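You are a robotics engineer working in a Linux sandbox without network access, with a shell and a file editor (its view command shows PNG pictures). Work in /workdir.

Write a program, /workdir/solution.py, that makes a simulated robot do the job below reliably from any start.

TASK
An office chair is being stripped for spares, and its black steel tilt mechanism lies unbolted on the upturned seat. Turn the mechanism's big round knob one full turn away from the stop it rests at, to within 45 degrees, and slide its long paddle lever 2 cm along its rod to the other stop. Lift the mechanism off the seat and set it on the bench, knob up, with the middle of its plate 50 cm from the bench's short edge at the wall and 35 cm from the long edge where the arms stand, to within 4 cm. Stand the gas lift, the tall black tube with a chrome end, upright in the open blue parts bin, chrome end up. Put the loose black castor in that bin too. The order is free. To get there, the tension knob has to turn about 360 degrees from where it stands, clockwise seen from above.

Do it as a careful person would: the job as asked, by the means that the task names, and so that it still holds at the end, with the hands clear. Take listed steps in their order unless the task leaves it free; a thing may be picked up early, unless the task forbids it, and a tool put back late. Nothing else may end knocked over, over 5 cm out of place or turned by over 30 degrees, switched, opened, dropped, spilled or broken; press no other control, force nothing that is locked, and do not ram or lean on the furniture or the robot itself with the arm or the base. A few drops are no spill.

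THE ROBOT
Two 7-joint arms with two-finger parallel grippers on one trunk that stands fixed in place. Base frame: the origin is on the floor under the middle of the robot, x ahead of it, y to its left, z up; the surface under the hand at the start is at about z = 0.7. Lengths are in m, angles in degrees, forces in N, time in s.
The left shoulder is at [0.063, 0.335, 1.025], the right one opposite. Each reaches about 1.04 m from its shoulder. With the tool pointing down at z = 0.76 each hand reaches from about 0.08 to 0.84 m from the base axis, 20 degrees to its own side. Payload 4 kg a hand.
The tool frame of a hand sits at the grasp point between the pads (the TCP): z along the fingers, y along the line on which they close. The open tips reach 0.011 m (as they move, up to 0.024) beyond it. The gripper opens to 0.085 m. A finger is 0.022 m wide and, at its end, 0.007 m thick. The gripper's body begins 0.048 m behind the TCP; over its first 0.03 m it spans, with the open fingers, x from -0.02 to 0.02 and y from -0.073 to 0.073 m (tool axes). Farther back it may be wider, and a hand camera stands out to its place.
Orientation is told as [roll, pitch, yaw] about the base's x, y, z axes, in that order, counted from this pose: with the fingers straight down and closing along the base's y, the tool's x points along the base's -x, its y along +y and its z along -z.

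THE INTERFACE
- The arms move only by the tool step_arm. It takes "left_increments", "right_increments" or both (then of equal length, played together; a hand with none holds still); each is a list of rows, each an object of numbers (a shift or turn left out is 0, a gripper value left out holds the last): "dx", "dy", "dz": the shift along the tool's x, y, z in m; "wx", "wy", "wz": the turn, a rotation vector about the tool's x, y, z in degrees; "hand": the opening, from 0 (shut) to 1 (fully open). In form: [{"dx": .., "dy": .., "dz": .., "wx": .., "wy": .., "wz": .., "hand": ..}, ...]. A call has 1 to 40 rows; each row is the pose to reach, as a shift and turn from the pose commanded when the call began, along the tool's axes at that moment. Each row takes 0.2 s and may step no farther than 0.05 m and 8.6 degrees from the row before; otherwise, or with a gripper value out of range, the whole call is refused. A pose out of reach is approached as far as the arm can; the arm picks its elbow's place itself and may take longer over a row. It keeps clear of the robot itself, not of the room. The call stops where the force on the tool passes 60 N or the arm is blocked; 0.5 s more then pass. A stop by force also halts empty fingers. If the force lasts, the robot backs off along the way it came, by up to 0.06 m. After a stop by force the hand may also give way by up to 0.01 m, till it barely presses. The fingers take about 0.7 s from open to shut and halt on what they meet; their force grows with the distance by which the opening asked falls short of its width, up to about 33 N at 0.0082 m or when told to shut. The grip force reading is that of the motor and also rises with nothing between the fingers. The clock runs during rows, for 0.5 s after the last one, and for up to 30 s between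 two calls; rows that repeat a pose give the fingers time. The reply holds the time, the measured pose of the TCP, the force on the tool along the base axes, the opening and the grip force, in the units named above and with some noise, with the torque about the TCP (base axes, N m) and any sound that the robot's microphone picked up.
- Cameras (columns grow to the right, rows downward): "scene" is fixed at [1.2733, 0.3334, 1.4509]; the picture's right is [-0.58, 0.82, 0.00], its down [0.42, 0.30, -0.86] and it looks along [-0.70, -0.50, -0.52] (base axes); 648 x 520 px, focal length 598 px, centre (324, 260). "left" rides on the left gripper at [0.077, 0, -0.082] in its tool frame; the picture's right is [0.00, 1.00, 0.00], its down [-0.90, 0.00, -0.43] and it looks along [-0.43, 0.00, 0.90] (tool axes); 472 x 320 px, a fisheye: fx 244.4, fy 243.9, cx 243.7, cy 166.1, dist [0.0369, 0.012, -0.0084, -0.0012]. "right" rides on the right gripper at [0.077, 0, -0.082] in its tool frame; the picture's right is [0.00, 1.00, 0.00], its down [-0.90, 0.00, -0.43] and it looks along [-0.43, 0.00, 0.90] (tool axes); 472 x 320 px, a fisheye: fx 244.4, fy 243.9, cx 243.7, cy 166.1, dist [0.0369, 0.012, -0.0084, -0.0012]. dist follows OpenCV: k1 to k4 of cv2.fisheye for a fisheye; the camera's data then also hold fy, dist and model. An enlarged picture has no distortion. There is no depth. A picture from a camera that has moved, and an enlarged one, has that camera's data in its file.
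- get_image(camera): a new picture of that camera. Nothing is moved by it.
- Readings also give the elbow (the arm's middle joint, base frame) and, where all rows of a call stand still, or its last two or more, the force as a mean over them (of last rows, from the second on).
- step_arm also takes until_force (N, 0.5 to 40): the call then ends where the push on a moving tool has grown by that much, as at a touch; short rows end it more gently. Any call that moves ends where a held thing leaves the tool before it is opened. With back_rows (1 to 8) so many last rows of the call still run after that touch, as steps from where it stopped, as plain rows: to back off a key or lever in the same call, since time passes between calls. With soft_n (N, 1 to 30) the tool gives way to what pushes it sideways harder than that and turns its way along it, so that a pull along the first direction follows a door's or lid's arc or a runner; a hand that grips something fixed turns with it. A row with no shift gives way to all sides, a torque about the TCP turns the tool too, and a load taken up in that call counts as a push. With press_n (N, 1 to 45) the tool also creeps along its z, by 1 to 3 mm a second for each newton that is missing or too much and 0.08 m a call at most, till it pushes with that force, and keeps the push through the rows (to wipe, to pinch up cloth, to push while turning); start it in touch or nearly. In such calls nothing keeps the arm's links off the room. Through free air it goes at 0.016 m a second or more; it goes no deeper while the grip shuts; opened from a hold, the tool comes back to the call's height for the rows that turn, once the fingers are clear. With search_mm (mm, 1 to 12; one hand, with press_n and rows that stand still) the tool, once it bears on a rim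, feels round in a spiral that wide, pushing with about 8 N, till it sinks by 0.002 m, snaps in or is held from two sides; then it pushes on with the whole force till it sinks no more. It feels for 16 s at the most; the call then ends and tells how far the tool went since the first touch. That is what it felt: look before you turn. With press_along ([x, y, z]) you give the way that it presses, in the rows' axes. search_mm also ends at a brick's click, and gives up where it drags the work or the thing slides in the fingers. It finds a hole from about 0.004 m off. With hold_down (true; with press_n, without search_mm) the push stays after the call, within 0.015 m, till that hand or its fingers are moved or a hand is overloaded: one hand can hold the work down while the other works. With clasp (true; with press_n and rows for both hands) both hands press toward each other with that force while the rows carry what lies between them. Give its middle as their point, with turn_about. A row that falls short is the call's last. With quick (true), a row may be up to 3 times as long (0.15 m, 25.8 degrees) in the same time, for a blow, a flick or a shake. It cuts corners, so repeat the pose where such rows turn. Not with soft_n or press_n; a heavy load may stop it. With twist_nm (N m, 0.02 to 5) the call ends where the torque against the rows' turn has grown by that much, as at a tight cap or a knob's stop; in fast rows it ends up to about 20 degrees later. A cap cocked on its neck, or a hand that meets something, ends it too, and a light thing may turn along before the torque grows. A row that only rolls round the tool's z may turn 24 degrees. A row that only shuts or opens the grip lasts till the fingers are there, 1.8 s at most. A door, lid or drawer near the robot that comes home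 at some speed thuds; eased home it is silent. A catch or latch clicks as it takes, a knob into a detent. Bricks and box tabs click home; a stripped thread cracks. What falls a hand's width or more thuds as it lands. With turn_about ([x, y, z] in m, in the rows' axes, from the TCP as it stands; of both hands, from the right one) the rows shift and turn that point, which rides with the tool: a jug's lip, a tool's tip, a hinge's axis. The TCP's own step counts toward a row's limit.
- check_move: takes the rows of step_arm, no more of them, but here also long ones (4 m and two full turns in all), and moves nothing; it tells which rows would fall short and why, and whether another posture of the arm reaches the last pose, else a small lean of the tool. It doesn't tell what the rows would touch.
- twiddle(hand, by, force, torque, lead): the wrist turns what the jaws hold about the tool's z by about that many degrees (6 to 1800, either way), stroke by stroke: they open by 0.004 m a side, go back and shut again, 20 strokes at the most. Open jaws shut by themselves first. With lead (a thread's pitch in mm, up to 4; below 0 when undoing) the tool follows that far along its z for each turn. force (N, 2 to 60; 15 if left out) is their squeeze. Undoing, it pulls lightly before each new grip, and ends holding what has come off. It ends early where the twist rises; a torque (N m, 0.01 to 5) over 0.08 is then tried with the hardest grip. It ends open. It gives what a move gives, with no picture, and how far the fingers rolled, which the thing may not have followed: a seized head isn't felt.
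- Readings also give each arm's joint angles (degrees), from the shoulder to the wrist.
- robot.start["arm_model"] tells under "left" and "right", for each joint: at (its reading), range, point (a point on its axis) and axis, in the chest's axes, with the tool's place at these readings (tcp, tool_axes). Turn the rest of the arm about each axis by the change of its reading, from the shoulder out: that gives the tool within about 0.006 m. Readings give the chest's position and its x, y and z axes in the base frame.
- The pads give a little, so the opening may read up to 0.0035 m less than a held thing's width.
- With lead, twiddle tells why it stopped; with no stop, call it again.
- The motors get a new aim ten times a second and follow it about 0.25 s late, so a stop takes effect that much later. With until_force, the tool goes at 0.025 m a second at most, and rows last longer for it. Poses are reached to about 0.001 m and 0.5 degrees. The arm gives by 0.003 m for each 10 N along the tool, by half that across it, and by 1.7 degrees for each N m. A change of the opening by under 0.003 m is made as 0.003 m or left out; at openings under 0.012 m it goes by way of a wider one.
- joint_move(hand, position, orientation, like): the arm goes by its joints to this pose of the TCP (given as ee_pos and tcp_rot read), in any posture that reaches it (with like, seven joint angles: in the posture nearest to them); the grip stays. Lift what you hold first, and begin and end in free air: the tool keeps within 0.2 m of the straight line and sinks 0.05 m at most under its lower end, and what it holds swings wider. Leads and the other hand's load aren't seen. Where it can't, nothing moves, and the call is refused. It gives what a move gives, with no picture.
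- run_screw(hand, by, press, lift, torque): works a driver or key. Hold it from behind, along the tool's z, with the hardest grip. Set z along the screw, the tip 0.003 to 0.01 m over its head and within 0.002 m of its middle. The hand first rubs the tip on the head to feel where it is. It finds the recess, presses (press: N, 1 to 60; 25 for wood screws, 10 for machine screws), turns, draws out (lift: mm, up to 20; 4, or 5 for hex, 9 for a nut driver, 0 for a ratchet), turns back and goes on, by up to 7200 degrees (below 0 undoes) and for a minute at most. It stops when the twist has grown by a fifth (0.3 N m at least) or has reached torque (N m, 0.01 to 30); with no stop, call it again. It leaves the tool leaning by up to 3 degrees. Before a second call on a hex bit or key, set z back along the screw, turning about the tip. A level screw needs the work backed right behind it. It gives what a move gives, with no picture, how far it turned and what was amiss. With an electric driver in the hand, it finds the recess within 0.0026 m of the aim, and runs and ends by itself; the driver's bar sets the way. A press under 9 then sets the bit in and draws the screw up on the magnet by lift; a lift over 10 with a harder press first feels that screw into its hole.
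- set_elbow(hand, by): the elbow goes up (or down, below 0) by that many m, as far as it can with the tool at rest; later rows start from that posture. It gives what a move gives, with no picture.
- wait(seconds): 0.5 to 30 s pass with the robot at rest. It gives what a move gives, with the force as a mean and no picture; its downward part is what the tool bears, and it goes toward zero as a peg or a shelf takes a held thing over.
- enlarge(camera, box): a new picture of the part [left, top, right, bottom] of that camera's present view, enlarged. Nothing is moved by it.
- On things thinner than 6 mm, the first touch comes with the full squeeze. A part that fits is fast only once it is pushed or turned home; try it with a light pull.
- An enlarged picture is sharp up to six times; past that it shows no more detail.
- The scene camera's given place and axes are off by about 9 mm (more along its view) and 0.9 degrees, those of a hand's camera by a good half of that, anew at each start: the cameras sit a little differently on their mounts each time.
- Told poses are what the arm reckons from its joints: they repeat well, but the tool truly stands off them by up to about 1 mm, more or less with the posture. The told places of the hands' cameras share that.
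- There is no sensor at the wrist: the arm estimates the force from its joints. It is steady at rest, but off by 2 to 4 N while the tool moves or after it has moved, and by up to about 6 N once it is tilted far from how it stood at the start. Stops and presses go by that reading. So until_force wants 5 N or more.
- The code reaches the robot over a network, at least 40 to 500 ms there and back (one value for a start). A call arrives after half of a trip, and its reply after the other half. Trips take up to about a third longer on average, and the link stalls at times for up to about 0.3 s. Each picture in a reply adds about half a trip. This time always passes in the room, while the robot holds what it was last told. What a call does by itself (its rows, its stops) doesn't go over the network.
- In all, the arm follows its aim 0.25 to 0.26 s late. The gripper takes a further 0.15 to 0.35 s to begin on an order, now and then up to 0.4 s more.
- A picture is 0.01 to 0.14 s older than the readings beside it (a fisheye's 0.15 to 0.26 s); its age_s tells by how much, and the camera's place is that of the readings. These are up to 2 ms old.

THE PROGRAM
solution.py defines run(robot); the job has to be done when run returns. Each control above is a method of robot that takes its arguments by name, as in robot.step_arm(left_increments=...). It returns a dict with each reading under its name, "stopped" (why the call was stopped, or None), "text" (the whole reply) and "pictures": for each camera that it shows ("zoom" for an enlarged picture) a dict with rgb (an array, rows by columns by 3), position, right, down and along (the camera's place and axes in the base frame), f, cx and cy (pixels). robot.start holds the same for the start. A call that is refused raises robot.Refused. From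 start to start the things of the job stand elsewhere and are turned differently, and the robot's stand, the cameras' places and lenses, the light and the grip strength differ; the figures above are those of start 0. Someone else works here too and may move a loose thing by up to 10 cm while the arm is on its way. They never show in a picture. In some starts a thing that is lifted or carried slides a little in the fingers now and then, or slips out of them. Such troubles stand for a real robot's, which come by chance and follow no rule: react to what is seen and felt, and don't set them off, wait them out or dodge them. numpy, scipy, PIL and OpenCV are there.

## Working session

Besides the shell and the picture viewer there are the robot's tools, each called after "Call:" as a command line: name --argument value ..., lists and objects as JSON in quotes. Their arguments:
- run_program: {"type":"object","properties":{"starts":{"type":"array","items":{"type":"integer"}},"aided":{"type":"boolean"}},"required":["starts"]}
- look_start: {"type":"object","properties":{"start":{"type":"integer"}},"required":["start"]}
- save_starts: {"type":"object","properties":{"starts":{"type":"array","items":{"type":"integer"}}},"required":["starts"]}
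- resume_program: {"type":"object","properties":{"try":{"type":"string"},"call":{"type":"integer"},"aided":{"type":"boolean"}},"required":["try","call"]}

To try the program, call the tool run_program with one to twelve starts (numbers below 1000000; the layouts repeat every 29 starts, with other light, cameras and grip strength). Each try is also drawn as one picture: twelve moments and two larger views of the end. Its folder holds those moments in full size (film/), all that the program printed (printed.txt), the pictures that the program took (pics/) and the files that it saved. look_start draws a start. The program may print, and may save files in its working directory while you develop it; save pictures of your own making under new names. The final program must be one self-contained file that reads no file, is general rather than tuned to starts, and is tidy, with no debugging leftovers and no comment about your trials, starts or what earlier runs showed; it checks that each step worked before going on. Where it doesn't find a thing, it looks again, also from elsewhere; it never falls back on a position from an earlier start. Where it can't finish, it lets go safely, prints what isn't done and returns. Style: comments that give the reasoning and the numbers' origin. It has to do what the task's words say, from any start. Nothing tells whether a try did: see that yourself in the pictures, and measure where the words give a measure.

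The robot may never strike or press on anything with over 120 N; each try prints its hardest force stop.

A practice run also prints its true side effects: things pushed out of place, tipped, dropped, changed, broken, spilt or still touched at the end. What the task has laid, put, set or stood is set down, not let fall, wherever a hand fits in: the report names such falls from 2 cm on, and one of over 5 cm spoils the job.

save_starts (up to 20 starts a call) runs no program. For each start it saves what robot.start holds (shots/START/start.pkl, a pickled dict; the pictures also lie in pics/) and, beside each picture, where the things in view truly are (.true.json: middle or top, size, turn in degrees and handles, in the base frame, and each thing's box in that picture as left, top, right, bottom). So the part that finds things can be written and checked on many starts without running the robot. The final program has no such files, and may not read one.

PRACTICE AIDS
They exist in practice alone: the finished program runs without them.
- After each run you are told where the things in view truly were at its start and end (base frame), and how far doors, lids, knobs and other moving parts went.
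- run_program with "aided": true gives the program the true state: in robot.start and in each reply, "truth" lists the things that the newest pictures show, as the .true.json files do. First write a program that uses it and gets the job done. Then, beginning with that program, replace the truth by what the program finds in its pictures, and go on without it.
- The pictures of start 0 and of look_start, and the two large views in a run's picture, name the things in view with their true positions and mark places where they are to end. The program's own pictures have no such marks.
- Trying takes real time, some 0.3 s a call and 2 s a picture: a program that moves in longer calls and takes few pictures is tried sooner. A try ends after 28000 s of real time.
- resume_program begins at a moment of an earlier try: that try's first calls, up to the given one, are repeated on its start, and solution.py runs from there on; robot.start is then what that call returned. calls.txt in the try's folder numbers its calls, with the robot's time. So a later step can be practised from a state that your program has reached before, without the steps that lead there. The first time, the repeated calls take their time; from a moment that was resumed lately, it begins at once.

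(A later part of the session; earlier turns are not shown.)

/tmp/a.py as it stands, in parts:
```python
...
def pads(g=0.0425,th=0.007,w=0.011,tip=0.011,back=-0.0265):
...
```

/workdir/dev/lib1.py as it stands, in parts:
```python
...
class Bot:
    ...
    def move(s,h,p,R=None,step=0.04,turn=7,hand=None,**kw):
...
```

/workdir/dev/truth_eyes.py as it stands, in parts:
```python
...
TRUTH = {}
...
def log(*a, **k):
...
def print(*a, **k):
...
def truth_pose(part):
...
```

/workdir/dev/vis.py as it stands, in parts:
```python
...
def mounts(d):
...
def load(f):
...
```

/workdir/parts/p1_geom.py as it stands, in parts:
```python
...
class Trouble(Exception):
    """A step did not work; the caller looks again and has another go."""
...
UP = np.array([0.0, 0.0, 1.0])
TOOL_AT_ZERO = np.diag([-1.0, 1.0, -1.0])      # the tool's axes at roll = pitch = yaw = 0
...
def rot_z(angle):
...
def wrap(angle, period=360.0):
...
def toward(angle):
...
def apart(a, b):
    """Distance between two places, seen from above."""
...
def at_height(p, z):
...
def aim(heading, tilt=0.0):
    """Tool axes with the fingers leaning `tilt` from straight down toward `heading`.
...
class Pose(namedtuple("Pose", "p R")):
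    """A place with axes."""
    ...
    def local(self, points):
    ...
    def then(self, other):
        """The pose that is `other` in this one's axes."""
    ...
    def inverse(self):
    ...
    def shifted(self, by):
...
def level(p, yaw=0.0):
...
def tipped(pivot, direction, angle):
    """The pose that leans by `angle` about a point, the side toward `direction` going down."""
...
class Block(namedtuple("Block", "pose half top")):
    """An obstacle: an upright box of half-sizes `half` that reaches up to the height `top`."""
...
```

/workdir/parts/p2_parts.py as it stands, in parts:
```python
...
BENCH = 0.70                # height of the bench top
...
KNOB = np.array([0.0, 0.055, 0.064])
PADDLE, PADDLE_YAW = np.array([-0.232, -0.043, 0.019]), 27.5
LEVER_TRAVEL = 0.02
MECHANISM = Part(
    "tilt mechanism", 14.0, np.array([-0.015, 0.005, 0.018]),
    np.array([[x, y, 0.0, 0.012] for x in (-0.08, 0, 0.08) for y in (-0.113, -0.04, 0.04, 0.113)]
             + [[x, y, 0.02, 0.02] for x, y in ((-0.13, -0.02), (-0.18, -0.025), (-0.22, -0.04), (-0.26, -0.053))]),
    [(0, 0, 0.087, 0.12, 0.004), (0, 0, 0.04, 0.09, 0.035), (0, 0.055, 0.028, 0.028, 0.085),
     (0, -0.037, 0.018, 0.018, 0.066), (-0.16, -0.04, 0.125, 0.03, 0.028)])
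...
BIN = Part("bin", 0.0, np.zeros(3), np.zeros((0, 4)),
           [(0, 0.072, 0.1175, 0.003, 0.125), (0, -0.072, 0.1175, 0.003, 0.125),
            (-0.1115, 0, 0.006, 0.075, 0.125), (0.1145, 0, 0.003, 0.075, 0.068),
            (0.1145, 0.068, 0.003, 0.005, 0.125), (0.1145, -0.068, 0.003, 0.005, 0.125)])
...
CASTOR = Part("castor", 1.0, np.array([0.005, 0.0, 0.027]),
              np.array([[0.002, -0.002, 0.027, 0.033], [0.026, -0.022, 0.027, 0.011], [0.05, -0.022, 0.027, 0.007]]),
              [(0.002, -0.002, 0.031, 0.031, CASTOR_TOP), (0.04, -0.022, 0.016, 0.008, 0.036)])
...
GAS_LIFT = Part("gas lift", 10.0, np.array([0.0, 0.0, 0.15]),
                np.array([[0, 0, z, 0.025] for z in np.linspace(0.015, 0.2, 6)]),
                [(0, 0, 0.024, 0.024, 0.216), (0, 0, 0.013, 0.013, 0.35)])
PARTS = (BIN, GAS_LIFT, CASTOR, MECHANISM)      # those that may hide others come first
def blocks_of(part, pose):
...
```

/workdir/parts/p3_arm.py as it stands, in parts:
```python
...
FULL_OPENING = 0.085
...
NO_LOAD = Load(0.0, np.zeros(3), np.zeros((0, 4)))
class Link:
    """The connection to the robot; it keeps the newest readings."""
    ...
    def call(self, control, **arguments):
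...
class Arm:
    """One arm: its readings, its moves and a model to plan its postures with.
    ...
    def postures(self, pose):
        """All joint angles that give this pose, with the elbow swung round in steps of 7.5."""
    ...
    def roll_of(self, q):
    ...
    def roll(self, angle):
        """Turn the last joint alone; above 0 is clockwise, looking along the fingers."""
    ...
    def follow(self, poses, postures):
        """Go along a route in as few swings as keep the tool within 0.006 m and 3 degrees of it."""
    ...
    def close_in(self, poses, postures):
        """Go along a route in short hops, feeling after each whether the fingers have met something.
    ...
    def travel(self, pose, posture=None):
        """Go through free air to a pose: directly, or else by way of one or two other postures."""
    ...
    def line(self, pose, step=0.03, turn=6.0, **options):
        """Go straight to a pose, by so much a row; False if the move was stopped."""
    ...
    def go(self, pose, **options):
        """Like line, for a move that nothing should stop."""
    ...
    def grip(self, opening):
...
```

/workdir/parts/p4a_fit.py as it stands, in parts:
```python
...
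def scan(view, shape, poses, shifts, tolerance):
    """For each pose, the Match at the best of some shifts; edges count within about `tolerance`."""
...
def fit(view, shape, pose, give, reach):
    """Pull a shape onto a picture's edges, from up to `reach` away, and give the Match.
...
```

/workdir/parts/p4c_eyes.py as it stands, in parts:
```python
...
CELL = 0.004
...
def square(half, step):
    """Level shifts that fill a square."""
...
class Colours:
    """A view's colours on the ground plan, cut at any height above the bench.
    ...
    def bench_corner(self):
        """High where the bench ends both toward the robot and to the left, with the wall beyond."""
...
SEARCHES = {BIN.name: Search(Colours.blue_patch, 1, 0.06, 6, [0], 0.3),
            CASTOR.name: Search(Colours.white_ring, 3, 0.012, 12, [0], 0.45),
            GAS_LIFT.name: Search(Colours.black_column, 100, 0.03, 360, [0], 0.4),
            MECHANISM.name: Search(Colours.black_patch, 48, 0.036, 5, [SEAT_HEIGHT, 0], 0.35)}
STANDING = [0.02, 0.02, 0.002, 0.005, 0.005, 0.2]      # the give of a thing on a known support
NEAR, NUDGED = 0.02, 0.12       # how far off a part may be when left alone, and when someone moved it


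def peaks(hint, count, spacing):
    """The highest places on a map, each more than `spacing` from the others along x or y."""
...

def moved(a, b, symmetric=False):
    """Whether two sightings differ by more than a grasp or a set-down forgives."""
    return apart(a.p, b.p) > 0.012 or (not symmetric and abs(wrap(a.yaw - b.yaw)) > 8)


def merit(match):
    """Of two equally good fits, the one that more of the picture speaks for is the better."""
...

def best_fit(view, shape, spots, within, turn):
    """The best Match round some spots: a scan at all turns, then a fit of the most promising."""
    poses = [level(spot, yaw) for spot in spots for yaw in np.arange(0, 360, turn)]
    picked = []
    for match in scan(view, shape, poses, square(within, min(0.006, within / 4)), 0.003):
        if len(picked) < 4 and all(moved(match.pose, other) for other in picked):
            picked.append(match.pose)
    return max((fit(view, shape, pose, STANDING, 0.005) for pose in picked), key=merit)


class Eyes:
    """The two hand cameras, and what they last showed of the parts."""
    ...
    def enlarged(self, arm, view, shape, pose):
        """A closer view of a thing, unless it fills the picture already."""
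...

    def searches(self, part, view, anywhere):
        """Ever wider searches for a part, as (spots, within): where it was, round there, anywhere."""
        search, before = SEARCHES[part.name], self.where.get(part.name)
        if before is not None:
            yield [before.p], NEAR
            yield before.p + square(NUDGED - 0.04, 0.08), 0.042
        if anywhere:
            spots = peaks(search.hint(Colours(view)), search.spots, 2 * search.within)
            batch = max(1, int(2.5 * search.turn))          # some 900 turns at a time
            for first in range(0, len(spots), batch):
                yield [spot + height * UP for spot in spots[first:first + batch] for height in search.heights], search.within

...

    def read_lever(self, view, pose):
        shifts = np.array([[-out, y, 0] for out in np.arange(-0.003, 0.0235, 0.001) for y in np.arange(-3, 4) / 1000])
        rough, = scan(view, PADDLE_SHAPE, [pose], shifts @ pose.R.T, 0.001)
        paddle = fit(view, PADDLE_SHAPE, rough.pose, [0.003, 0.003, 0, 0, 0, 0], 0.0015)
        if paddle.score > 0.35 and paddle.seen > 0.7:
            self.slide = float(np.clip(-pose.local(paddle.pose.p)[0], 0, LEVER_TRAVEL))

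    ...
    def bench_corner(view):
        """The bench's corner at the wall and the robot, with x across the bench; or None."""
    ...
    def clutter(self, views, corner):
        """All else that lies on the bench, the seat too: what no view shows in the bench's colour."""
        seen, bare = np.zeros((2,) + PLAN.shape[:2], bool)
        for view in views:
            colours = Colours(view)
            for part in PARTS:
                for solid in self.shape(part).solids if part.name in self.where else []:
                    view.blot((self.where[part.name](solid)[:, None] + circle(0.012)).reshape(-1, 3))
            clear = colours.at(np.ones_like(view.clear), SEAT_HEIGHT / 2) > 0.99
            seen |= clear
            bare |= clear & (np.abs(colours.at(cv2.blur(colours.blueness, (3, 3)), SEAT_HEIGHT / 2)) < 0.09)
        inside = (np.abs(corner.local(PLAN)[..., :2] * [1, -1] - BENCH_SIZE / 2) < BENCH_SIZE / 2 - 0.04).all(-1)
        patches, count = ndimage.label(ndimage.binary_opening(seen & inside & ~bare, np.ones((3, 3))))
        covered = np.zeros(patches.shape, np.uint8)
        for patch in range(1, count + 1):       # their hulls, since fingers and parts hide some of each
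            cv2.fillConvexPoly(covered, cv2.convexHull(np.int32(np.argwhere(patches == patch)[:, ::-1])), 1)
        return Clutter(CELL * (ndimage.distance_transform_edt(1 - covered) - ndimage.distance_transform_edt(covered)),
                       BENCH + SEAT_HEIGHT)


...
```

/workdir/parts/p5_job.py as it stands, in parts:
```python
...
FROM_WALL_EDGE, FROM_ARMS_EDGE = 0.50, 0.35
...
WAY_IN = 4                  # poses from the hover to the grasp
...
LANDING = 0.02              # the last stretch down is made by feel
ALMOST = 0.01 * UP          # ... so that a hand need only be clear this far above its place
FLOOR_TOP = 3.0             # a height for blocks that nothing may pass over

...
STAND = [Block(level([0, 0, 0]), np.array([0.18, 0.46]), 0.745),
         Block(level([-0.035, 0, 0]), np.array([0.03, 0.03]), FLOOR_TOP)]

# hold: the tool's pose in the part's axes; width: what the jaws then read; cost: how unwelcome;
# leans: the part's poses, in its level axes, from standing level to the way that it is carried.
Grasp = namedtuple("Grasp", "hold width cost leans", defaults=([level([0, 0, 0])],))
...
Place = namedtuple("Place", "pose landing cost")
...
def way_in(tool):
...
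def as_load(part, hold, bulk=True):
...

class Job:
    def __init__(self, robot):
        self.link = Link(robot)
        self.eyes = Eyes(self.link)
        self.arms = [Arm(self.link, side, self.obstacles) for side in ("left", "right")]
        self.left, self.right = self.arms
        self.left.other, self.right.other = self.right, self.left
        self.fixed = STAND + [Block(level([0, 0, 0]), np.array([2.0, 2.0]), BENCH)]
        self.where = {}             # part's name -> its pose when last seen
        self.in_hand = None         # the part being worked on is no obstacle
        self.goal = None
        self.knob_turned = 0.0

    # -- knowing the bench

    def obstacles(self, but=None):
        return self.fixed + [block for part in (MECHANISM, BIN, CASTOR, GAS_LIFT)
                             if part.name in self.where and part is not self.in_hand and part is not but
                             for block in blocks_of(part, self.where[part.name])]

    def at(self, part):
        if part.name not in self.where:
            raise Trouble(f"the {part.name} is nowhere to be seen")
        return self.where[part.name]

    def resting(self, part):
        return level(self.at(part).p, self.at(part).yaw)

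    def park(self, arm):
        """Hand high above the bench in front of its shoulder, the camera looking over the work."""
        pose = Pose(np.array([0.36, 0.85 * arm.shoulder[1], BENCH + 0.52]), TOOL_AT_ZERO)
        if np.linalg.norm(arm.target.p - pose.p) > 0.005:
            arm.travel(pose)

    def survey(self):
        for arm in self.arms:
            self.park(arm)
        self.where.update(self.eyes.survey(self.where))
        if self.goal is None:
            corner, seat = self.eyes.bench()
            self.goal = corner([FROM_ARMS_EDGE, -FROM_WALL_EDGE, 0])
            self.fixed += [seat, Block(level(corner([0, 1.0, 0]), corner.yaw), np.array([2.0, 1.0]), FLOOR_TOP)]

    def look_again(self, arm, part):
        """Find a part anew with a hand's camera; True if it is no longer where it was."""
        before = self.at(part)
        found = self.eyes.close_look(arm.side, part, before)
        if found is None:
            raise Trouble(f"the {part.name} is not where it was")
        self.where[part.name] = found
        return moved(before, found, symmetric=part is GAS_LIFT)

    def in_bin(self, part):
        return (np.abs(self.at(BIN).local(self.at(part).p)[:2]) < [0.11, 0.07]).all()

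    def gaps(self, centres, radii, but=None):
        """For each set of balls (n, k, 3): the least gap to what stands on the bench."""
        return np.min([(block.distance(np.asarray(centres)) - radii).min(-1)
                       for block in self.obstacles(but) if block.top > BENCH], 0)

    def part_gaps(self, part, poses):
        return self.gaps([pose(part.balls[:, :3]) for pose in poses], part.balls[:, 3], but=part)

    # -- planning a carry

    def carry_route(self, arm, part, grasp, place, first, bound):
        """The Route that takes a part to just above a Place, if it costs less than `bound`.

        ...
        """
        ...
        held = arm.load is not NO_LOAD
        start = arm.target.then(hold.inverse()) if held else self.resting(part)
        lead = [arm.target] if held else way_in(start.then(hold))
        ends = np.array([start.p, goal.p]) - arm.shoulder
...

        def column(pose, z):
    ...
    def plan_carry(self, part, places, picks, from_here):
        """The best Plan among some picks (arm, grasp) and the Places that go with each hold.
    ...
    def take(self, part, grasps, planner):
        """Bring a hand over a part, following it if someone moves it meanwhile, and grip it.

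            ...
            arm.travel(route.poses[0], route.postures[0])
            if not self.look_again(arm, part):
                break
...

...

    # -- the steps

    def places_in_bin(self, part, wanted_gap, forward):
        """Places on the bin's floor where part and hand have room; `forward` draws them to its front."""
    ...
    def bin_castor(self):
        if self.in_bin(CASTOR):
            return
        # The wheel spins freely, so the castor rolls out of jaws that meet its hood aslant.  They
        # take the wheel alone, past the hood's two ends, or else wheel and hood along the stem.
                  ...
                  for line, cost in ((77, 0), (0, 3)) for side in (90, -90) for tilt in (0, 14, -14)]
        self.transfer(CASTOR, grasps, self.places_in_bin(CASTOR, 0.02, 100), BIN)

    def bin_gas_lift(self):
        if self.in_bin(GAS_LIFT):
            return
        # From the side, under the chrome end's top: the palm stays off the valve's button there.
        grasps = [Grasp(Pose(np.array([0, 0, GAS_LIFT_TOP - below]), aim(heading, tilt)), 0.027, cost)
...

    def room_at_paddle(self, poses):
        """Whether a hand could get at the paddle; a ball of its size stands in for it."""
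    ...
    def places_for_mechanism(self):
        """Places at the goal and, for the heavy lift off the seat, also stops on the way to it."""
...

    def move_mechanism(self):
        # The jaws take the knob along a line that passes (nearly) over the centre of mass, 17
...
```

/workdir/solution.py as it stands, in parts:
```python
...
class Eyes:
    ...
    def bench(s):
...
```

```bash
cd /workdir && cp -r parts /tmp/parts_ctx4 && python3 - <<'EOF'
import re
p='parts/p4c_eyes.py'; s=open(p).read()
def rep(a,b,cnt=1):
    global s
    assert s.count(a)>=1,a
    s=s.replace(a,b)
rep('''NEAR, NUDGED = 0.02, 0.12       # how far off a part may be when left alone, and when someone moved it
''','''NEAR = 0.02                 # how far from its last known place a part is sought first
''')
rep('''def moved(a, b, symmetric=False):
    """Whether two sightings differ by more than a grasp or a set-down forgives."""
    return apart(a.p, b.p) > 0.012 or (not symmetric and abs(wrap(a.yaw - b.yaw)) > 8)
''','''def moved(a, b):
    """Whether two sightings differ by more than a grasp or a set-down forgives."""
    return apart(a.p, b.p) > 0.012 or abs(wrap(a.yaw - b.yaw)) > 8
''')
rep('''def best_fit(view, shape, spots, within, turn):
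    """The best Match round some spots: a scan at all turns, then a fit of the most promising."""
    poses = [level(spot, yaw) for spot in spots for yaw in np.arange(0, 360, turn)]
    picked = []
    for match in scan(view, shape, poses, square(within, min(0.006, within / 4)), 0.003):
        if len(picked) < 4 and all(moved(match.pose, other) for other in picked):
            picked.append(match.pose)
    return max((fit(view, shape, pose, STANDING, 0.005) for pose in picked), key=merit)
''','''def best_fit(view, shape, spots, within, turn, before):
    """The best Match round some spots: a scan at all turns, then a fit of the most promising.

    Things mostly stay put, so a fit that agrees with the pose `before` has a head start.
    """
    poses = [level(spot, yaw) for spot in spots for yaw in np.arange(0, 360, turn)]
    picked = []
    for match in scan(view, shape, poses, square(within, min(0.006, within / 4)), 0.003):
        if len(picked) < 4 and all(moved(match.pose, other) for other in picked):
            picked.append(match.pose)
    matches = [fit(view, shape, pose, STANDING, 0.005) for pose in picked + ([before] if before else [])]
    return max(matches, key=lambda match: merit(match) * (1.15 if before and not moved(match.pose, before) else 1))
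''')
a=s.index('    def searches(self'); b=s.index('    def read_lever')
s=s[:a]+'''    def views(self, arms):
        self.link.call("wait", seconds=0.5)         # a picture is up to 0.26 s older than its readings
        return {arm: self.view(arm) for arm in arms}

    def searches(self, part, view, anywhere):
        """Ever wider searches for a part: (spots, how far round them, the share that must be in view)."""
        search, before = SEARCHES[part.name], self.where.get(part.name)
        if before:
            yield [before.p], NEAR, 0.15
        if anywhere:
            spots = peaks(search.hint(Colours(view)), search.spots, 2 * search.within)
            batch = max(1, int(2.5 * search.turn))          # some 900 turns at a time
            for first in range(0, len(spots), batch):
                yield ([spot + height * UP for spot in spots[first:first + batch] for height in search.heights],
                       search.within, 0.4)

    def find(self, part, views, anywhere=True):
        """Look for a part in some hands' views, and note its pose; False if it doesn't show."""
        search, shape, before = SEARCHES[part.name], self.shape(part), self.where.get(part.name)
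        others = [(self.shape(other), self.where[other.name]) for other in (BIN, GAS_LIFT)
                  if other is not part and other.name in self.where]
        for view in views.values():
            view.blockers = others
        for stage in zip_longest(*(self.searches(part, view, anywhere) for view in views.values())):
            rough = [(best_fit(view, shape, area[0], area[1], search.turn, before), area[2], arm, view)
                     for (arm, view), area in zip(views.items(), stage) if area]
            # The nearer camera sees more of a part's top, and its own errors count for less.
            rough.sort(key=lambda found: -merit(found[0]) / np.linalg.norm(found[3].camera.p - found[0].pose.p))
            for match, least_seen, arm, whole in rough:
                if match.score < 0.7 * search.least:
                    continue
                view = self.enlarged(arm, whole, shape, match.pose)
                if view is not whole:
                    view.blockers = others
                    match = best_fit(view, shape, [match.pose.p], 0.012, search.turn, before)
                if match.score >= search.least and match.seen >= least_seen:
                    self.where[part.name] = level(match.pose.p) if part is GAS_LIFT else match.pose
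                    if part is MECHANISM and match.seen > 0.5:
                        self.read_lever(view, match.pose)
                    return True
        return False

'''+s[b:]
rep('''        for patch in range(1, count + 1):       # their hulls, since fingers and parts hide some of each
            cv2.fillConvexPoly(covered, cv2.convexHull(np.int32(np.argwhere(patches == patch)[:, ::-1])), 1)
''','''        for patch in range(1, count + 1):
            cells = np.argwhere(patches == patch)
            if len(cells) * CELL ** 2 > 0.02 ** 2:      # its hull, since fingers and parts hide some of it
                cv2.fillConvexPoly(covered, cv2.convexHull(np.int32(cells[:, ::-1])), 1)
''')
open(p,'w').write(s)

p='parts/p5_job.py'; s=open(p).read()
a=s.index('def moved(a, b'); b=s.index('    def gaps(self')
s=s[:a]+'''class Job:
    def __init__(self, robot):
        self.link = Link(robot)
        self.arms = [Arm(self.link, side, self.obstacles) for side in ("left", "right")]
        self.left, self.right = self.arms
        self.left.other, self.right.other = self.right, self.left
        self.eyes = Eyes(self.link, self.arms)
        self.where = self.eyes.where
        self.fixed = STAND + [Block(level([0, 0, 0]), np.array([2.0, 2.0]), BENCH)]
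        self.goal = None
        self.in_hand = None         # the part being worked on is no obstacle
        self.at_work = None         # (arm, grasp), from the hover before a grasp to that after it
        self.castor_in_bin = None   # its pose in the bin's axes, once it has been put there
        self.knob_turned, self.knob_was_held = 0.0, False

    # -- knowing the bench

    def obstacles(self, but=None):
        return self.fixed + [block for part in PARTS
                             if part.name in self.where and part is not self.in_hand and part is not but
                             for block in blocks_of(part, self.where[part.name])]

    def at(self, part):
        if part.name not in self.where:
            raise Trouble(f"the {part.name} is nowhere to be seen")
        return self.where[part.name]

    def resting(self, part):
        return level(self.at(part).p, self.at(part).yaw)

    def park(self, arm, lookout=LOOKOUTS[0]):
        ahead, aside, inward = lookout
        side = np.sign(arm.shoulder[1])
        pose = Pose(np.array([ahead, side * aside, BENCH + 0.52]), rot_z(-side * inward) @ TOOL_AT_ZERO)
        if np.linalg.norm(arm.target.p - pose.p) > 0.005:
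            arm.travel(pose)

    def find(self, part, views):
        """Find a part anew.  A castor that the bin's walls hide is taken to lie as it was put."""
        if part is CASTOR and self.castor_in_bin and BIN.name in self.where:
            self.where[part.name] = self.at(BIN).then(self.castor_in_bin)
            self.eyes.find(part, views)
            return True
        return self.eyes.find(part, views)

    def survey(self):
        """Find all parts anew, from more lookouts if need be; the first time, the bench too."""
        felt, missing, corner = self.where.get(MECHANISM.name), PARTS, None
        for lookout in LOOKOUTS:
            for arm in self.arms:
                self.park(arm, lookout)
            views = self.eyes.views(self.arms)
            missing = [part for part in missing if not self.find(part, views)]
            if self.goal is None:
                corner = corner or self.eyes.bench_corner(views[self.left])
            if not missing and (corner or self.goal is not None):
                break
        for part in missing:
            self.where.pop(part.name, None)
        if corner:
            self.goal = corner([FROM_ARMS_EDGE, -FROM_WALL_EDGE, 0])
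            wall = Block(level(corner([0, 1.0, 0]), corner.yaw), np.array([2.0, 1.0]), FLOOR_TOP)
            self.fixed += [wall, self.eyes.clutter(views.values(), corner)]
        if self.knob_was_held and MECHANISM not in missing:
            # The knob went with the hand; what the plate has turned beyond that counts as well.
            self.knob_turned = max(0.0, self.knob_turned + wrap(self.at(MECHANISM).yaw - felt.yaw))
        self.knob_was_held = False

    def has_moved(self, part, arm, anywhere):
        """Look at a part with one hand: whether it is off its known pose; None if it doesn't show."""
        before = self.at(part)
        return moved(before, self.at(part)) if self.eyes.find(part, self.eyes.views([arm]), anywhere) else None

    def in_bin(self, part):
        return (part.name in self.where and BIN.name in self.where
                and (np.abs(self.at(BIN).local(self.at(part).p)[:2]) < [0.11, 0.07]).all())

'''+s[b:]
rep('''FLOOR_TOP = 3.0 ''','''TRIES = 6                   # for each step
FLOOR_TOP = 3.0 ''')
rep('''# hold: the tool's pose''','''# Where the hands go to look, 0.52 m over the bench: ahead, aside, turned inward.  At the first,
# where they also park, the two cameras take in the whole bench.
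LOOKOUTS = [(0.36, 0.285, 0), (0.5, 0.2, 35), (0.36, 0.4, -35)]

# hold: the tool's pose''')
rep('''        start = arm.target.then(hold.inverse()) if held else self.resting(part)
''','''        start = arm.target.then(hold.inverse()) if held else self.at(part)
        start = level(start.p, start.yaw)
''')
a=s.index('            if not self.look_again(arm, part):'); b=s.index('    # -- the steps')
s=s[:a]+'''            off = self.has_moved(part, arm, anywhere=False)
            if off is None:
                raise Trouble(f"the {part.name} is no longer where it was")
            if not off:
                break
        else:
            raise Trouble(f"the {part.name} does not stay put")
        self.in_hand = part
        plan = planner([(arm, grasp)], True)
        self.at_work = arm, grasp
        arm.close_in(plan.route.poses[:WAY_IN], plan.route.postures[:WAY_IN])
        arm.grip(0.0)
        self.check_hold()
        return plan

    def holds(self):
        arm, grasp = self.at_work
        return abs(arm.opening - grasp.width) < 0.008

    def check_hold(self):
        if not self.holds():
            raise Trouble(f"the {self.in_hand.name} is not in the jaws (they read {self.at_work[0].opening:.3f} m)")

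    def let_go(self, arm):
        """Open and back away, first by a little only so that the fingers touch nothing beside."""
        arm.load = NO_LOAD
        arm.grip(arm.opening + 0.016)
        way_out = way_in(arm.target)[-2::-1]
        route = arm.route(way_out, [NO_LOAD] * len(way_out), arm.joints)
        if route:
            arm.follow(route.poses, route.postures)
        else:
            arm.go(way_out[-1], step=0.02)
        arm.grip(FULL_OPENING)
        self.in_hand = self.at_work = None

    def lower(self, arm, most):
        """Go down till something bears the load and 3 N more; how far that was, or None.

        Under 7 N the arm's own error in reckoning the force could end the move.
        """
        start = arm.target
        free = arm.line(start.shifted(-most * UP), step=0.004, until_force=max(arm.load.weight + 3, 7))
        return None if free else start.p[2] - arm.pose.p[2]

    def set_down(self, arm, place):
        """Lower the held part onto its place; if it meets something too soon, go back up and give False.

        A part that has slid in the fingers lands up to 0.02 m early; arm and pads give 0.02 m.
        """
        start = arm.target
        depth = self.lower(arm, place.landing + 0.025)
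        self.check_hold()
        if depth is None:
            raise Trouble(f"the {self.in_hand.name} met nothing to stand on")
        if depth < place.landing - 0.022:
            arm.go(start)
        return depth >= place.landing - 0.022

    def transfer(self, part, grasps, places, landmark=None):
        """Pick a part up and set it down at one of `places`, which may depend on a `landmark`."""
        taken = []

        def planner(picks, from_here):
            return self.plan_carry(part, lambda hold: [place for place in places(hold) if all(
                apart(place.pose.p, spot) > 0.015 for spot in taken)], picks, from_here)

        arm, grasp, route, place = self.take(part, grasps, planner)
        arm.load = as_load(part, grasp.hold)
        arm.follow(route.poses[WAY_IN:], route.postures[WAY_IN:])
        for _ in range(4):
            self.check_hold()
            # The parked hand has the better view; if the arm hides the landmark, feel has to do.
            if not (landmark and self.has_moved(landmark, arm.other, anywhere=True)):
                if self.set_down(arm, place):
                    break
                taken.append(place.pose.p)
            _, _, route, place = planner([(arm, grasp)], True)
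            arm.follow(route.poses, route.postures)
        else:
            raise Trouble(f"the {part.name} finds no place to stand")
        felt = arm.pose.then(grasp.hold.inverse())
        self.where[part.name] = level(at_height(felt.p, place.pose.p[2]), felt.yaw)
        self.let_go(arm)

    def put_back(self, arm, grasp):
        """Return the held part to where it stood, or failing that set it down on the spot."""
        home = Place(self.resting(self.in_hand), LANDING, 0.0)
        try:
            route = self.plan_carry(self.in_hand, lambda hold: [home], [(arm, grasp)], True).route
            arm.follow(route.poses, route.postures)
        except Trouble as trouble:
            print(trouble)
        if self.holds():
            self.lower(arm, arm.pose.p[2] - BENCH)

    def take_stock(self):
        """Free a hand that trouble has left at a part, then see how things stand."""
        for _ in range(3):
            try:
                if self.at_work:
                    arm, grasp = self.at_work
                    self.link.call("wait", seconds=1.0)     # jaws that have lost their part shut in 0.7 s
                    if arm.load is not NO_LOAD and self.holds():
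                        self.put_back(arm, grasp)
                    self.let_go(arm)
                self.in_hand = None
                return self.survey()
            except Trouble as trouble:
                print(trouble)

'''+s[b:]
rep('''        if self.in_bin(CASTOR):
            return
''','''        self.castor_in_bin = None
''')
rep('''        self.transfer(CASTOR, grasps, self.places_in_bin(CASTOR, 0.02, 100), BIN)
''','''        self.transfer(CASTOR, grasps, self.places_in_bin(CASTOR, 0.02, 100), BIN)
        self.castor_in_bin = self.at(BIN).inverse().then(self.at(CASTOR))
''')
rep('''        if self.in_bin(GAS_LIFT):
            return
''','')
a=s.index('    def move_mechanism')
s=s[:a]+'''    def mechanism_placed(self):
        """Of the 0.04 m allowed, half is left for the cameras' errors and for shifts during the work on it."""
        if self.goal is None or MECHANISM.name not in self.where:
            return False
        now = self.at(MECHANISM)
        if self.lever_slid():
            return apart(now.p, self.goal) < 0.028
        return apart(now.p, self.goal) < 0.02 and self.room_at_paddle([now])[0]

    def move_mechanism(self):
        if self.goal is None:
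            raise Trouble("the bench's corner at the wall is nowhere to be seen")
        # The jaws take the knob along a line that passes (nearly) over the centre of mass, 17
        # degrees off the plate's long axis; otherwise the plate swings down about that line.
        # A flat hand keeps the arm's own weight nearer to the shoulder.
        turns = [(aim(heading + side, tilt), abs(heading + 14) / 2 + tilt / 50)
                 for heading in (-14, -9) for side in (0, 180) for tilt in (0, 30, 55, 65, 74, 80)]
        # The centre of mass lies 0.05 m beside the knob, a lever that a weak grip barely bears.
        # Carried with that end 20 degrees down, it hangs more nearly under the pads.
        leans = [tipped(np.array([-0.087, -0.12, 0]), -104, angle) for angle in (0, 7, 14, 20)]
        grasps = [Grasp(Pose(KNOB - 0.004 * R[:, 2], R), 0.057, cost, leans) for R, cost in turns]
        places = self.places_for_mechanism()
        self.transfer(MECHANISM, grasps, lambda hold: places)
        self.knob_was_held = True

    def lever_slid(self):
        return self.eyes.slide > LEVER_TRAVEL - 0.004

    def slide_lever(self):
        """Pull the paddle out, 0.006 m farther than it goes: arm and pads give that much at the stop."""
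        spot = at_height(PADDLE - [self.eyes.slide, 0, 0], 0.03)
        grasps = [Grasp(Pose(spot, aim(PADDLE_YAW - 5 + side, tilt)), 0.036, abs(tilt) / 10)
                  for side in (0, 180) for tilt in (0, -25, 25)]
        arm = self.take(MECHANISM, grasps, partial(self.plan_reach, MECHANISM)).arm
        pull = (LEVER_TRAVEL - self.eyes.slide + 0.006) * toward(self.at(MECHANISM).yaw + 180)
        arm.go(arm.target.shifted(pull), step=0.003)
        self.check_hold()
        self.eyes.slide = LEVER_TRAVEL      # till the next look at the paddle says otherwise
        self.let_go(arm)

    def knob_done(self):
        return self.knob_turned > 345

    def turn_knob(self):
        """Turn by the last joint alone, half a turn at a time, so that the knob is not pushed aside."""
        grasps = [Grasp(Pose(KNOB + [0, 0, 0.008], aim(heading, 0)), 0.057, 0) for heading in range(0, 360, 30)]
        arm = self.take(MECHANISM, grasps, partial(
            self.plan_reach, MECHANISM, dislike=lambda arm, q: (arm.roll_of(q) + 90) ** 2 / 200)).arm
        self.knob_was_held = True
        while True:
            start = arm.roll_of(arm.joints)
            stroke = min(360 - self.knob_turned, 180, 160 - start)
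            try:
                arm.roll(stroke)
            finally:
                self.knob_turned += arm.roll_of(arm.joints) - start
            self.check_hold()
            if self.knob_done():
                break
            arm.grip(FULL_OPENING)
            arm.roll(-max(stroke, min(360 - self.knob_turned, 180)))
            arm.grip(0.0)
            self.check_hold()
        self.let_go(arm)


Step = namedtuple("Step", "words done do")


def run(robot):
    """Do the first step that isn't done, look at the result, and so on till none is left."""
    job = Job(robot)
    steps = [Step("put the castor in the bin", partial(job.in_bin, CASTOR), job.bin_castor),
             Step("set the tilt mechanism at its place on the bench", job.mechanism_placed, job.move_mechanism),
             Step("slide the lever to its other stop", job.lever_slid, job.slide_lever),
             Step("turn the knob by one turn", job.knob_done, job.turn_knob),
             Step("stand the gas lift in the bin", partial(job.in_bin, GAS_LIFT), job.bin_gas_lift)]
    tried = []
    while True:
        job.take_stock()
        undone = [step for step in steps if not step.done()]
        step = next((step for step in undone if tried.count(step) < TRIES), None)
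        if step is None:
            break
        tried.append(step)
        try:
            step.do()
        except Trouble as trouble:
            print(f"Trying to {step.words}: {trouble}")
    print("Not done: " + "; ".join(step.words for step in undone) if undone else "All done.")
'''
open(p,'w').write(s)
EOF
cat > build.sh <<'EOF'
#!/bin/bash
cd /workdir
P="parts/p1_geom.py parts/p2_parts.py parts/p3_arm.py parts/p4a_fit.py parts/p4b_shapes.py parts/p4c_eyes.py parts/p5_job.py"
case $1 in
watch) cat $P dev/truth_eyes.py dev/watch.py > solution.py;;
final) cat $P > solution.py;;
esac
python3 -m py_compile solution.py
EOF
cat > dev/watch.py <<'EOF'


# ---- dev only: log what the eyes find against the truth, keep pictures
_view, _find, _bf, _lever, _corner = Eyes.view, Eyes.find, best_fit, Eyes.read_lever, Eyes.bench_corner
_k = [0]
def w_view(self, arm, box=None):
    v = _view(self, arm, box); _k[0] += 1
    pic = self.link.readings['pictures'][arm.side if box is None else 'zoom']
    v.tag = f'p{_k[0]:03d}_{arm.side}' + ('Z' if box else '')
    pickle.dump(dict(pic=pic, truth=dict(TRUTH), mount=tuple(self.mounts[arm]), clear=v.clear > 0.5, where={k: tuple(p) for k, p in self.where.items()}, slide=self.slide,
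                     readings={k: x for k, x in self.link.readings.items() if k not in ('pictures', 'truth')}), open(v.tag + '.pkl', 'wb'))
    return v
def err(part, pose):
    try: t = truth_pose(part)
    except KeyError: return f'at {pose.p.round(3)} {pose.yaw:.0f}'
    if t is None: return 'truth-tipped'
    return f"e {((pose.p - t.p) * 1000).round().astype(int)} {0 if part is GAS_LIFT else wrap(pose.yaw - t.yaw):.0f}"
_cur = [None]
def best_fit(view, shape, spots, within, turn, before, *a, **k):
    m = _bf(view, shape, spots, within, turn, before, *a, **k)
    log(f'      fit {_cur[0].name} {view.tag} n{len(spots)} score {m.score:.2f} seen {m.seen:.2f}', err(_cur[0], m.pose))
    return m
def w_find(self, part, views, anywhere=True):
    _cur[0] = part; t0 = time.process_time(); r = _find(self, part, views, anywhere)
    log(f'    FIND {part.name} any={int(anywhere)} n={len(views)}', err(part, self.where[part.name]) if r else 'NONE', f'cpu {time.process_time() - t0:.1f}',
        f"slide {self.slide:.4f}/{TRUTH.get('tilt lock lever', {}).get('now')}" if part is MECHANISM else '')
    return r
def w_corner(view):
    c = _corner(view)
    if c and 'assembly bench' in TRUTH:
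        log('    GOAL e', ((c([FROM_ARMS_EDGE, -FROM_WALL_EDGE, 0]) - (np.array(TRUTH['assembly bench']['top']) + [-0.04, 0.15, 0])) * 1000).round())
    else: log('    GOAL', c and c([FROM_ARMS_EDGE, -FROM_WALL_EDGE, 0]))
    return c
Eyes.view, Eyes.find, Eyes.bench_corner = w_view, w_find, staticmethod(w_corner)
for _n in ('bin_castor', 'move_mechanism', 'slide_lever', 'turn_knob', 'bin_gas_lift', 'survey'):
    def _w(self, _f=getattr(Job, _n), _n=_n):
        log('STEP', _n, f'cpu {time.process_time():.0f} knob {self.knob_turned:.0f}'); return _f(self)
    setattr(Job, _n, _w)
_run = run
def run(robot):
    for t in robot.start.get('truth') or []: TRUTH[t['name']] = t
    _run(robot); log(f'END cpu {time.process_time():.0f}')
EOF
./build.sh watch && python3 -m pyflakes solution.py 2>&1 | head
```

```text
python3.13: No module named pyflakes
```

Call:
run_program --starts '[0,30]' --aided true

```text
start 0: the program ran to its end; ended at 322 s after 165 calls; force stops 0; side effects: none; picture: runs/014_start0/film.png
truly, at the start (base frame, m): tension knob middle [0.874, -0.172, 0.823], turned to 0.0 degrees (shut 0.0, open 720.0); tilt lock lever middle [0.676, -0.262, 0.776], slid to 0.0 (shut 0.0, open 0.02); tilt mechanism middle [0.874, -0.227, 0.792], turned -90.0 degrees; assembly bench top [0.638, 0.15, 0.7], turned -90.0 degrees; spare gas lift middle [0.389, -0.407, 0.872], turned 117.0 degrees; blue parts bin middle [0.376, -0.154, 0.762], turned -84.0 degrees; spare castor middle [0.406, 0.103, 0.727], turned -90.0 degrees; valve button of the spare gas lift middle [0.389, -0.407, 1.049], slid to -0.0 (shut 0.0, open 0.003)
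truly, at the end (base frame, m): tension knob middle [0.553, 0.303, 0.764], turned to 358.9 degrees (shut 0.0, open 720.0); tilt lock lever middle [0.548, 0.066, 0.721], slid to 0.02 (shut 0.0, open 0.02); tilt mechanism middle [0.604, 0.281, 0.733], turned -24.0 degrees; assembly bench top [0.638, 0.15, 0.7], turned -90.0 degrees; spare gas lift middle [0.422, -0.142, 0.876], turned 128.0 degrees; blue parts bin middle [0.376, -0.154, 0.762], turned -84.0 degrees; spare castor middle [0.338, -0.154, 0.731], turned -160.0 degrees; valve button of the spare gas lift middle [0.422, -0.142, 1.052], slid to -0.0 (shut 0.0, open 0.003)
truly, parts that move: tension knob turns from 0 (shut) to 720 (open) degrees: 0 at the start, 0 to 358.9 on the way, 358.9 at the end; tilt lock lever slides from 0 (shut) to 20 (open) mm: 0 at the start, 0 to 20 on the way, 20 at the end; valve button of the spare gas lift slides from 0 (shut) to 3 (open) mm: -0 at the start, -0 to -0 on the way, -0 at the end; spare castor wheel turns from 0 (shut) to 360 (open) degrees: 0 at the start, -3.3 to 0 on the way, -3.3 at the end
Trying to stand the gas lift in the bin: the right arm stopped short: stopped (right hand): the held thing left the tool; the commanded pose is now the measured one
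All done.

start 30: the program ran to its end; ended at 312 s after 150 calls; force stops 0; side effects: none; picture: runs/014_start30/film.png
truly, at the start (base frame, m): tension knob middle [0.874, -0.121, 0.823], turned to 0.0 degrees (shut 0.0, open 720.0); tilt lock lever middle [0.676, -0.212, 0.776], slid to 0.0 (shut 0.0, open 0.02); tilt mechanism middle [0.874, -0.177, 0.792], turned -90.0 degrees; assembly bench top [0.638, 0.2, 0.7], turned -90.0 degrees; spare gas lift middle [0.532, -0.324, 0.872], turned 149.0 degrees; blue parts bin middle [0.449, -0.128, 0.762], turned 20.0 degrees; spare castor middle [0.406, 0.153, 0.727], turned -90.0 degrees; valve button of the spare gas lift middle [0.532, -0.324, 1.049], slid to -0.0 (shut 0.0, open 0.003)
truly, at the end (base frame, m): tension knob middle [0.548, 0.355, 0.764], turned to 359.7 degrees (shut 0.0, open 720.0); tilt lock lever middle [0.54, 0.118, 0.721], slid to 0.02 (shut 0.0, open 0.02); tilt mechanism middle [0.598, 0.332, 0.733], turned -24.0 degrees; assembly bench top [0.638, 0.2, 0.7], turned -90.0 degrees; spare gas lift middle [0.421, -0.088, 0.876], turned 159.0 degrees; blue parts bin middle [0.449, -0.128, 0.762], turned 20.0 degrees; spare castor middle [0.449, -0.167, 0.731], turned -61.0 degrees; valve button of the spare gas lift middle [0.421, -0.088, 1.052], slid to -0.0 (shut 0.0, open 0.003)
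truly, parts that move: tension knob turns from 0 (shut) to 720 (open) degrees: 0 at the start, 0 to 359.7 on the way, 359.7 at the end; tilt lock lever slides from 0 (shut) to 20 (open) mm: 0 at the start, 0 to 20 on the way, 20 at the end; valve button of the spare gas lift slides from 0 (shut) to 3 (open) mm: -0 at the start, -0 to -0 on the way, -0 at the end; spare castor wheel turns from 0 (shut) to 360 (open) degrees: 0 at the start, -0.1 to 0 on the way, -0.1 at the end
All done.
```

```bash
cd /workdir && grep -E "FIND|fit|GOAL|STEP|END|Trying" runs/014_start0/log.txt | cut -c1-120 | head -90; grep -B8 -A12 "left the tool" runs/014_start0/log.txt | cut -c1-200 | head -50
```

```text
STEP survey cpu 0 knob 0
      fit bin p001_left n1 score 0.60 seen 1.00 e [-1  4  0] -1
      fit bin p002_right n1 score 0.50 seen 1.00 e [-4 -6  0] 1
      fit bin p003_rightZ n1 score 0.56 seen 1.00 e [-2 -3  1] 0
    FIND bin any=1 n=2 e [-2 -3  1] 0 cpu 0.6 
      fit gas lift p001_left n100 score 0.76 seen 0.27 e [-4 -3  0] 0
      fit gas lift p002_right n100 score 0.53 seen 1.00 e [ 1 -4 -1] 0
      fit gas lift p004_rightZ n1 score 0.66 seen 1.00 e [ 2 -4 -1] 0
    FIND gas lift any=1 n=2 e [ 2 -4 -1] 0 cpu 0.5 
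      fit castor p001_left n3 score 0.73 seen 1.00 e [-1  0  0] 142
      fit castor p002_right n3 score 0.78 seen 1.00 e [-6 -8  0] -84
      fit castor p005_leftZ n1 score 0.75 seen 1.00 e [1 1 0] -1
    FIND castor any=1 n=2 e [1 1 0] -1 cpu 0.4 
      fit tilt mechanism p001_left n24 score 0.15 seen 1.00 e [-297 1109  -59] 90
      fit tilt mechanism p002_right n24 score 0.51 seen 1.00 e [-4 -1  0] 1
      fit tilt mechanism p006_rightZ n1 score 0.60 seen 1.00 e [-5  0  1] 1
    FIND tilt mechanism any=1 n=2 e [-5  0  1] 1 cpu 6.3 slide 0.0000/0.0
    GOAL e [ 5. -3.  0.]
STEP bin_castor cpu 8 knob 0
      fit castor p007_right n1 score 0.73 seen 1.00 e [-3  1  0] 0
      fit castor p008_rightZ n1 score 0.82 seen 1.00 e [-4  1 -1] 0
    FIND castor any=0 n=1 e [-4  1 -1] 0 cpu 0.2 
      fit bin p009_left n1 score 0.50 seen 0.93 e [0 0 0] -0
      fit bin p010_leftZ n1 score 0.53 seen 0.95 e [0 3 0] -1
    FIND bin any=1 n=1 e [0 3 0] -1 cpu 0.2 
STEP survey cpu 15 knob 0
      fit bin p011_left n1 score 0.60 seen 1.00 e [-1  0 -1] -1
      fit bin p012_right n1 score 0.50 seen 1.00 e [-5 -4  0] 1
      fit bin p013_rightZ n1 score 0.61 seen 1.00 e [ 1 -2  0] 0
    FIND bin any=1 n=2 e [ 1 -2  0] 0 cpu 0.4 
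      fit gas lift p011_left n1 score 0.64 seen 0.27 e [-4 -5 -1] 0
      fit gas lift p012_right n1 score 0.53 seen 1.00 e [ 2 -4 -2] 0
      fit gas lift p014_rightZ n1 score 0.64 seen 1.00 e [ 2 -4 -2] 0
    FIND gas lift any=1 n=2 e [ 2 -4 -2] 0 cpu 0.1 
      fit castor p011_left n1 score 0.76 seen 0.86 e [-2  5  2] 178
      fit castor p012_right n1 score 0.71 seen 1.00 e [-3 -5  2] -2
      fit castor p015_rightZ n1 score 0.82 seen 1.00 e [-1 -4  1] 2
    FIND castor any=1 n=2 e [-1 -4  1] 2 cpu 0.3 
      fit tilt mechanism p011_left n1 score 0.46 seen 0.44 e [-5 -2  1] -0
      fit tilt mechanism p012_right n1 score 0.48 seen 1.00 e [-5 -1  1] 1
      fit tilt mechanism p016_rightZ n1 score 0.61 seen 1.00 e [-6  0  1] 1
    FIND tilt mechanism any=1 n=2 e [-6  0  1] 1 cpu 0.6 slide 0.0000/0.0
STEP move_mechanism cpu 17 knob 0
      fit tilt mechanism p017_right n1 score 0.46 seen 0.48 e [-1  1  2] 1
    FIND tilt mechanism any=0 n=1 e [-1  1  2] 1 cpu 0.2 slide 0.0000/0.0
STEP survey cpu 38 knob 0
      fit bin p018_left n1 score 0.61 seen 1.00 e [-1  0 -1] -1
      fit bin p019_right n1 score 0.55 seen 1.00 e [-2 -3  0] -0
      fit bin p020_rightZ n1 score 0.65 seen 1.00 e [ 0 -3  0] 0
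    FIND bin any=1 n=2 e [ 0 -3  0] 0 cpu 0.4 
      fit gas lift p018_left n1 score 0.73 seen 0.27 e [-3 -7 -2] 0
      fit gas lift p019_right n1 score 0.54 seen 1.00 e [ 2 -5 -3] 0
      fit gas lift p021_rightZ n1 score 0.65 seen 1.00 e [ 3 -5 -3] 0
    FIND gas lift any=1 n=2 e [ 3 -5 -3] 0 cpu 0.1 
      fit castor p018_left n1 score 0.78 seen 0.85 e [-2  5  1] -168
      fit castor p019_right n1 score 0.75 seen 1.00 e [-2 -5  1] -1
      fit castor p022_rightZ n1 score 0.84 seen 1.00 e [-1 -3  1] 2
    FIND castor any=1 n=2 e [-1 -3  1] 2 cpu 0.3 
      fit tilt mechanism p018_left n1 score 0.52 seen 1.00 e [ 3 -2  0] 1
      fit tilt mechanism p019_right n1 score 0.63 seen 1.00 e [ -8 -10   0] 2
      fit tilt mechanism p023_leftZ n1 score 0.50 seen 1.00 e [ 3 -1  1] 0
    FIND tilt mechanism any=1 n=2 e [ 3 -1  1] 0 cpu 0.7 slide 0.0016/0.0
STEP slide_lever cpu 40 knob 0
      fit tilt mechanism p024_right n1 score 0.57 seen 0.54 e [-1  1  1] 2
    FIND tilt mechanism any=0 n=1 e [-1  1  1] 2 cpu 0.2 slide 0.0000/0.0
STEP survey cpu 40 knob 0
      fit bin p025_left n1 score 0.60 seen 1.00 e [-1  0 -1] -1
      fit bin p026_right n1 score 0.52 seen 1.00 e [-2 -4  0] 0
      fit bin p027_rightZ n1 score 0.62 seen 1.00 e [-1 -3  0] 0
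    FIND bin any=1 n=2 e [-1 -3  0] 0 cpu 0.4 
      fit gas lift p025_left n1 score 0.72 seen 0.27 e [-3 -7 -3] 0
      fit gas lift p026_right n1 score 0.53 seen 1.00 e [ 2 -5 -3] 0
      fit gas lift p028_rightZ n1 score 0.68 seen 1.00 e [ 3 -5 -3] 0
    FIND gas lift any=1 n=2 e [ 3 -5 -3] 0 cpu 0.1 
      fit castor p025_left n1 score 0.80 seen 0.85 e [-2  5  1] -169
      fit castor p026_right n1 score 0.72 seen 0.99 e [-2 -5  1] -2
      fit castor p029_rightZ n1 score 0.83 seen 1.00 e [-1 -4  1] 2
    FIND castor any=1 n=2 e [-1 -4  1] 2 cpu 0.3 
      fit tilt mechanism p025_left n1 score 0.52 seen 1.00 e [ 2 -3  1] -0
      fit tilt mechanism p026_right n1 score 0.64 seen 1.00 e [ -9 -11   1] 1
      fit tilt mechanism p030_leftZ n1 score 0.47 seen 1.00 e [ 3 -1  2] -0
    FIND tilt mechanism any=1 n=2 e [ 3 -1  2] -0 cpu 0.7 slide 0.0200/0.02
STEP turn_knob cpu 42 knob 0
      fit tilt mechanism p031_left n1 score 0.58 seen 0.78 e [-1  0  3] -1
    FIND tilt mechanism any=0 n=1 e [-1  0  3] -1 cpu 0.3 slide 0.0200/0.02
STEP survey cpu 42 knob 359
      fit bin p032_left n1 score 0.58 seen 1.00 e [-1  0 -1] -1
      fit bin p033_right n1 score 0.51 seen 1.00 e [-2 -4  0] 0
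      fit bin p034_rightZ n1 score 0.62 seen 1.00 e [-1 -3 -1] 0
    FIND bin any=1 n=2 e [-1 -3 -1] 0 cpu 0.4 
      fit gas lift p038_right n1 score 0.67 seen 1.00 e [-1  2 -5] 0
      fit gas lift p039_rightZ n1 score 0.79 seen 1.00 e [-1  0 -4] 0
    FIND gas lift any=0 n=1 e [-1  0 -4] 0 cpu 0.1 
  119  250.7 joint r [0.3811, -0.4475, 1.0614] [0, 55, -100] F [-0.6, -1.3, -0.8] T [0.2, 0.23, -0.11] w 0.0852 0.0 q [-42, 27, 16, 94, 139, -105, -34] 
  120  251.7 joint r [0.3836, -0.4333, 1.0346] [0, 55, -100] F [-1.6, -0.9, 1.1] T [-0.2, 0.05, -0.25] w 0.0852 0.0 q [-41, 28, 15, 99, 139, -100, -32] 
  121  252.7 joint r [0.3862, -0.4199, 1.0088] [0, 55, -100] F [-2.2, -1.2, -0.2] T [-0.02, -0.08, -0.23] w 0.0852 0.1 q [-40, 29, 15, 102, 138, -96, -30] 
  122  254.1 joint r [0.3884, -0.4062, 0.9811] [0, 55, -100] F [-1.9, 0.3, 0.1] T [-0.22, -0.01, -0.37] w 0.0852 0.1 q [-48, 31, 1, 106, 140, -87, -32] 
  123  257.1 step_ r [0.3885, -0.4064, 0.9814] [0, 55, -100] F [-1.0, 0.0, 0.8] T [-0.16, -0.01, -0.31] w 0.0264 32.5 q [-48, 31, 1, 106, 140, -87, -32] 
  124  258.7 joint r [0.3899, -0.4073, 1.0898] [0, 55, -100] F [-1.7, 0.5, 0.2] T [-0.2, -0.07, -0.2] w 0.0 23.3 q [-47, 22, 2, 96, 139, -101, -44] stopped (right hand): the held thing left the tool; 
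        truth {'gas': (0.392, -0.412, 0.873, 118.0, 0)}
Trying to stand the gas lift in the bin: the right arm stopped short: stopped (right hand): the held thing left the tool; the commanded pose is now the measured one
  125  260.3 wait r [0.3902, -0.408, 1.0893] [0, 55, -100] F [-0.6, 0.6, -1.4] T [0.08, -0.03, -0.21] w 0.0 24.1 q [-47, 22, 2, 96, 139, -101, -44] 
  126  261.4 step_ r [0.3902, -0.408, 1.0893] [0, 55, -100] F [-0.7, 0.7, -1.5] T [0.09, -0.03, -0.23] w 0.016 0.1 q [-47, 22, 2, 96, 139, -101, -44] 
  127  262.9 joint r [0.3821, -0.4483, 1.1701] [0, 55, -100] F [-1.0, 0.4, -2.0] T [0.07, 0.03, -0.21] w 0.016 0.1 q [-62, 22, -14, 81, 142, -112, -56] 
  128  264.7 step_ r [0.3822, -0.4482, 1.1702] [0, 55, -100] F [-1.0, 0.2, -2.0] T [0.08, 0.04, -0.23] w 0.0852 0.0 q [-62, 22, -14, 81, 141, -112, -56] 
STEP survey cpu 48 knob 356
  129  272.4 joint r [0.3597, -0.2848, 1.2193] [0, 0, 0] F [1.0, 0.1, -1.7] T [-0.19, 0.13, 0.03] w 0.0852 0.0 q [95, 13, 110, 76, 167, -108, 12] 
  130  273.4 wait r [0.3596, -0.2845, 1.2202] [0, 0, 0] F [-0.1, -0.1, -2.2] T [-0.13, -0.09, 0.01] w 0.0852 0.1 q [95, 12, 110, 76, 168, -108, 11] 
      fit bin p040_left n1 score 0.59 seen 1.00 e [ 0 -1 -1] -1
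      fit bin p041_right n1 score 0.52 seen 1.00 e [-4 -5  0] 0
      fit bin p042_rightZ n1 score 0.62 seen 1.00 e [ 0 -3 -1] 0
    FIND bin any=1 n=2 e [ 0 -3 -1] 0 cpu 0.4 
      fit gas lift p040_left n1 score 0.84 seen 0.26 e [-3 -8 -4] 0
```

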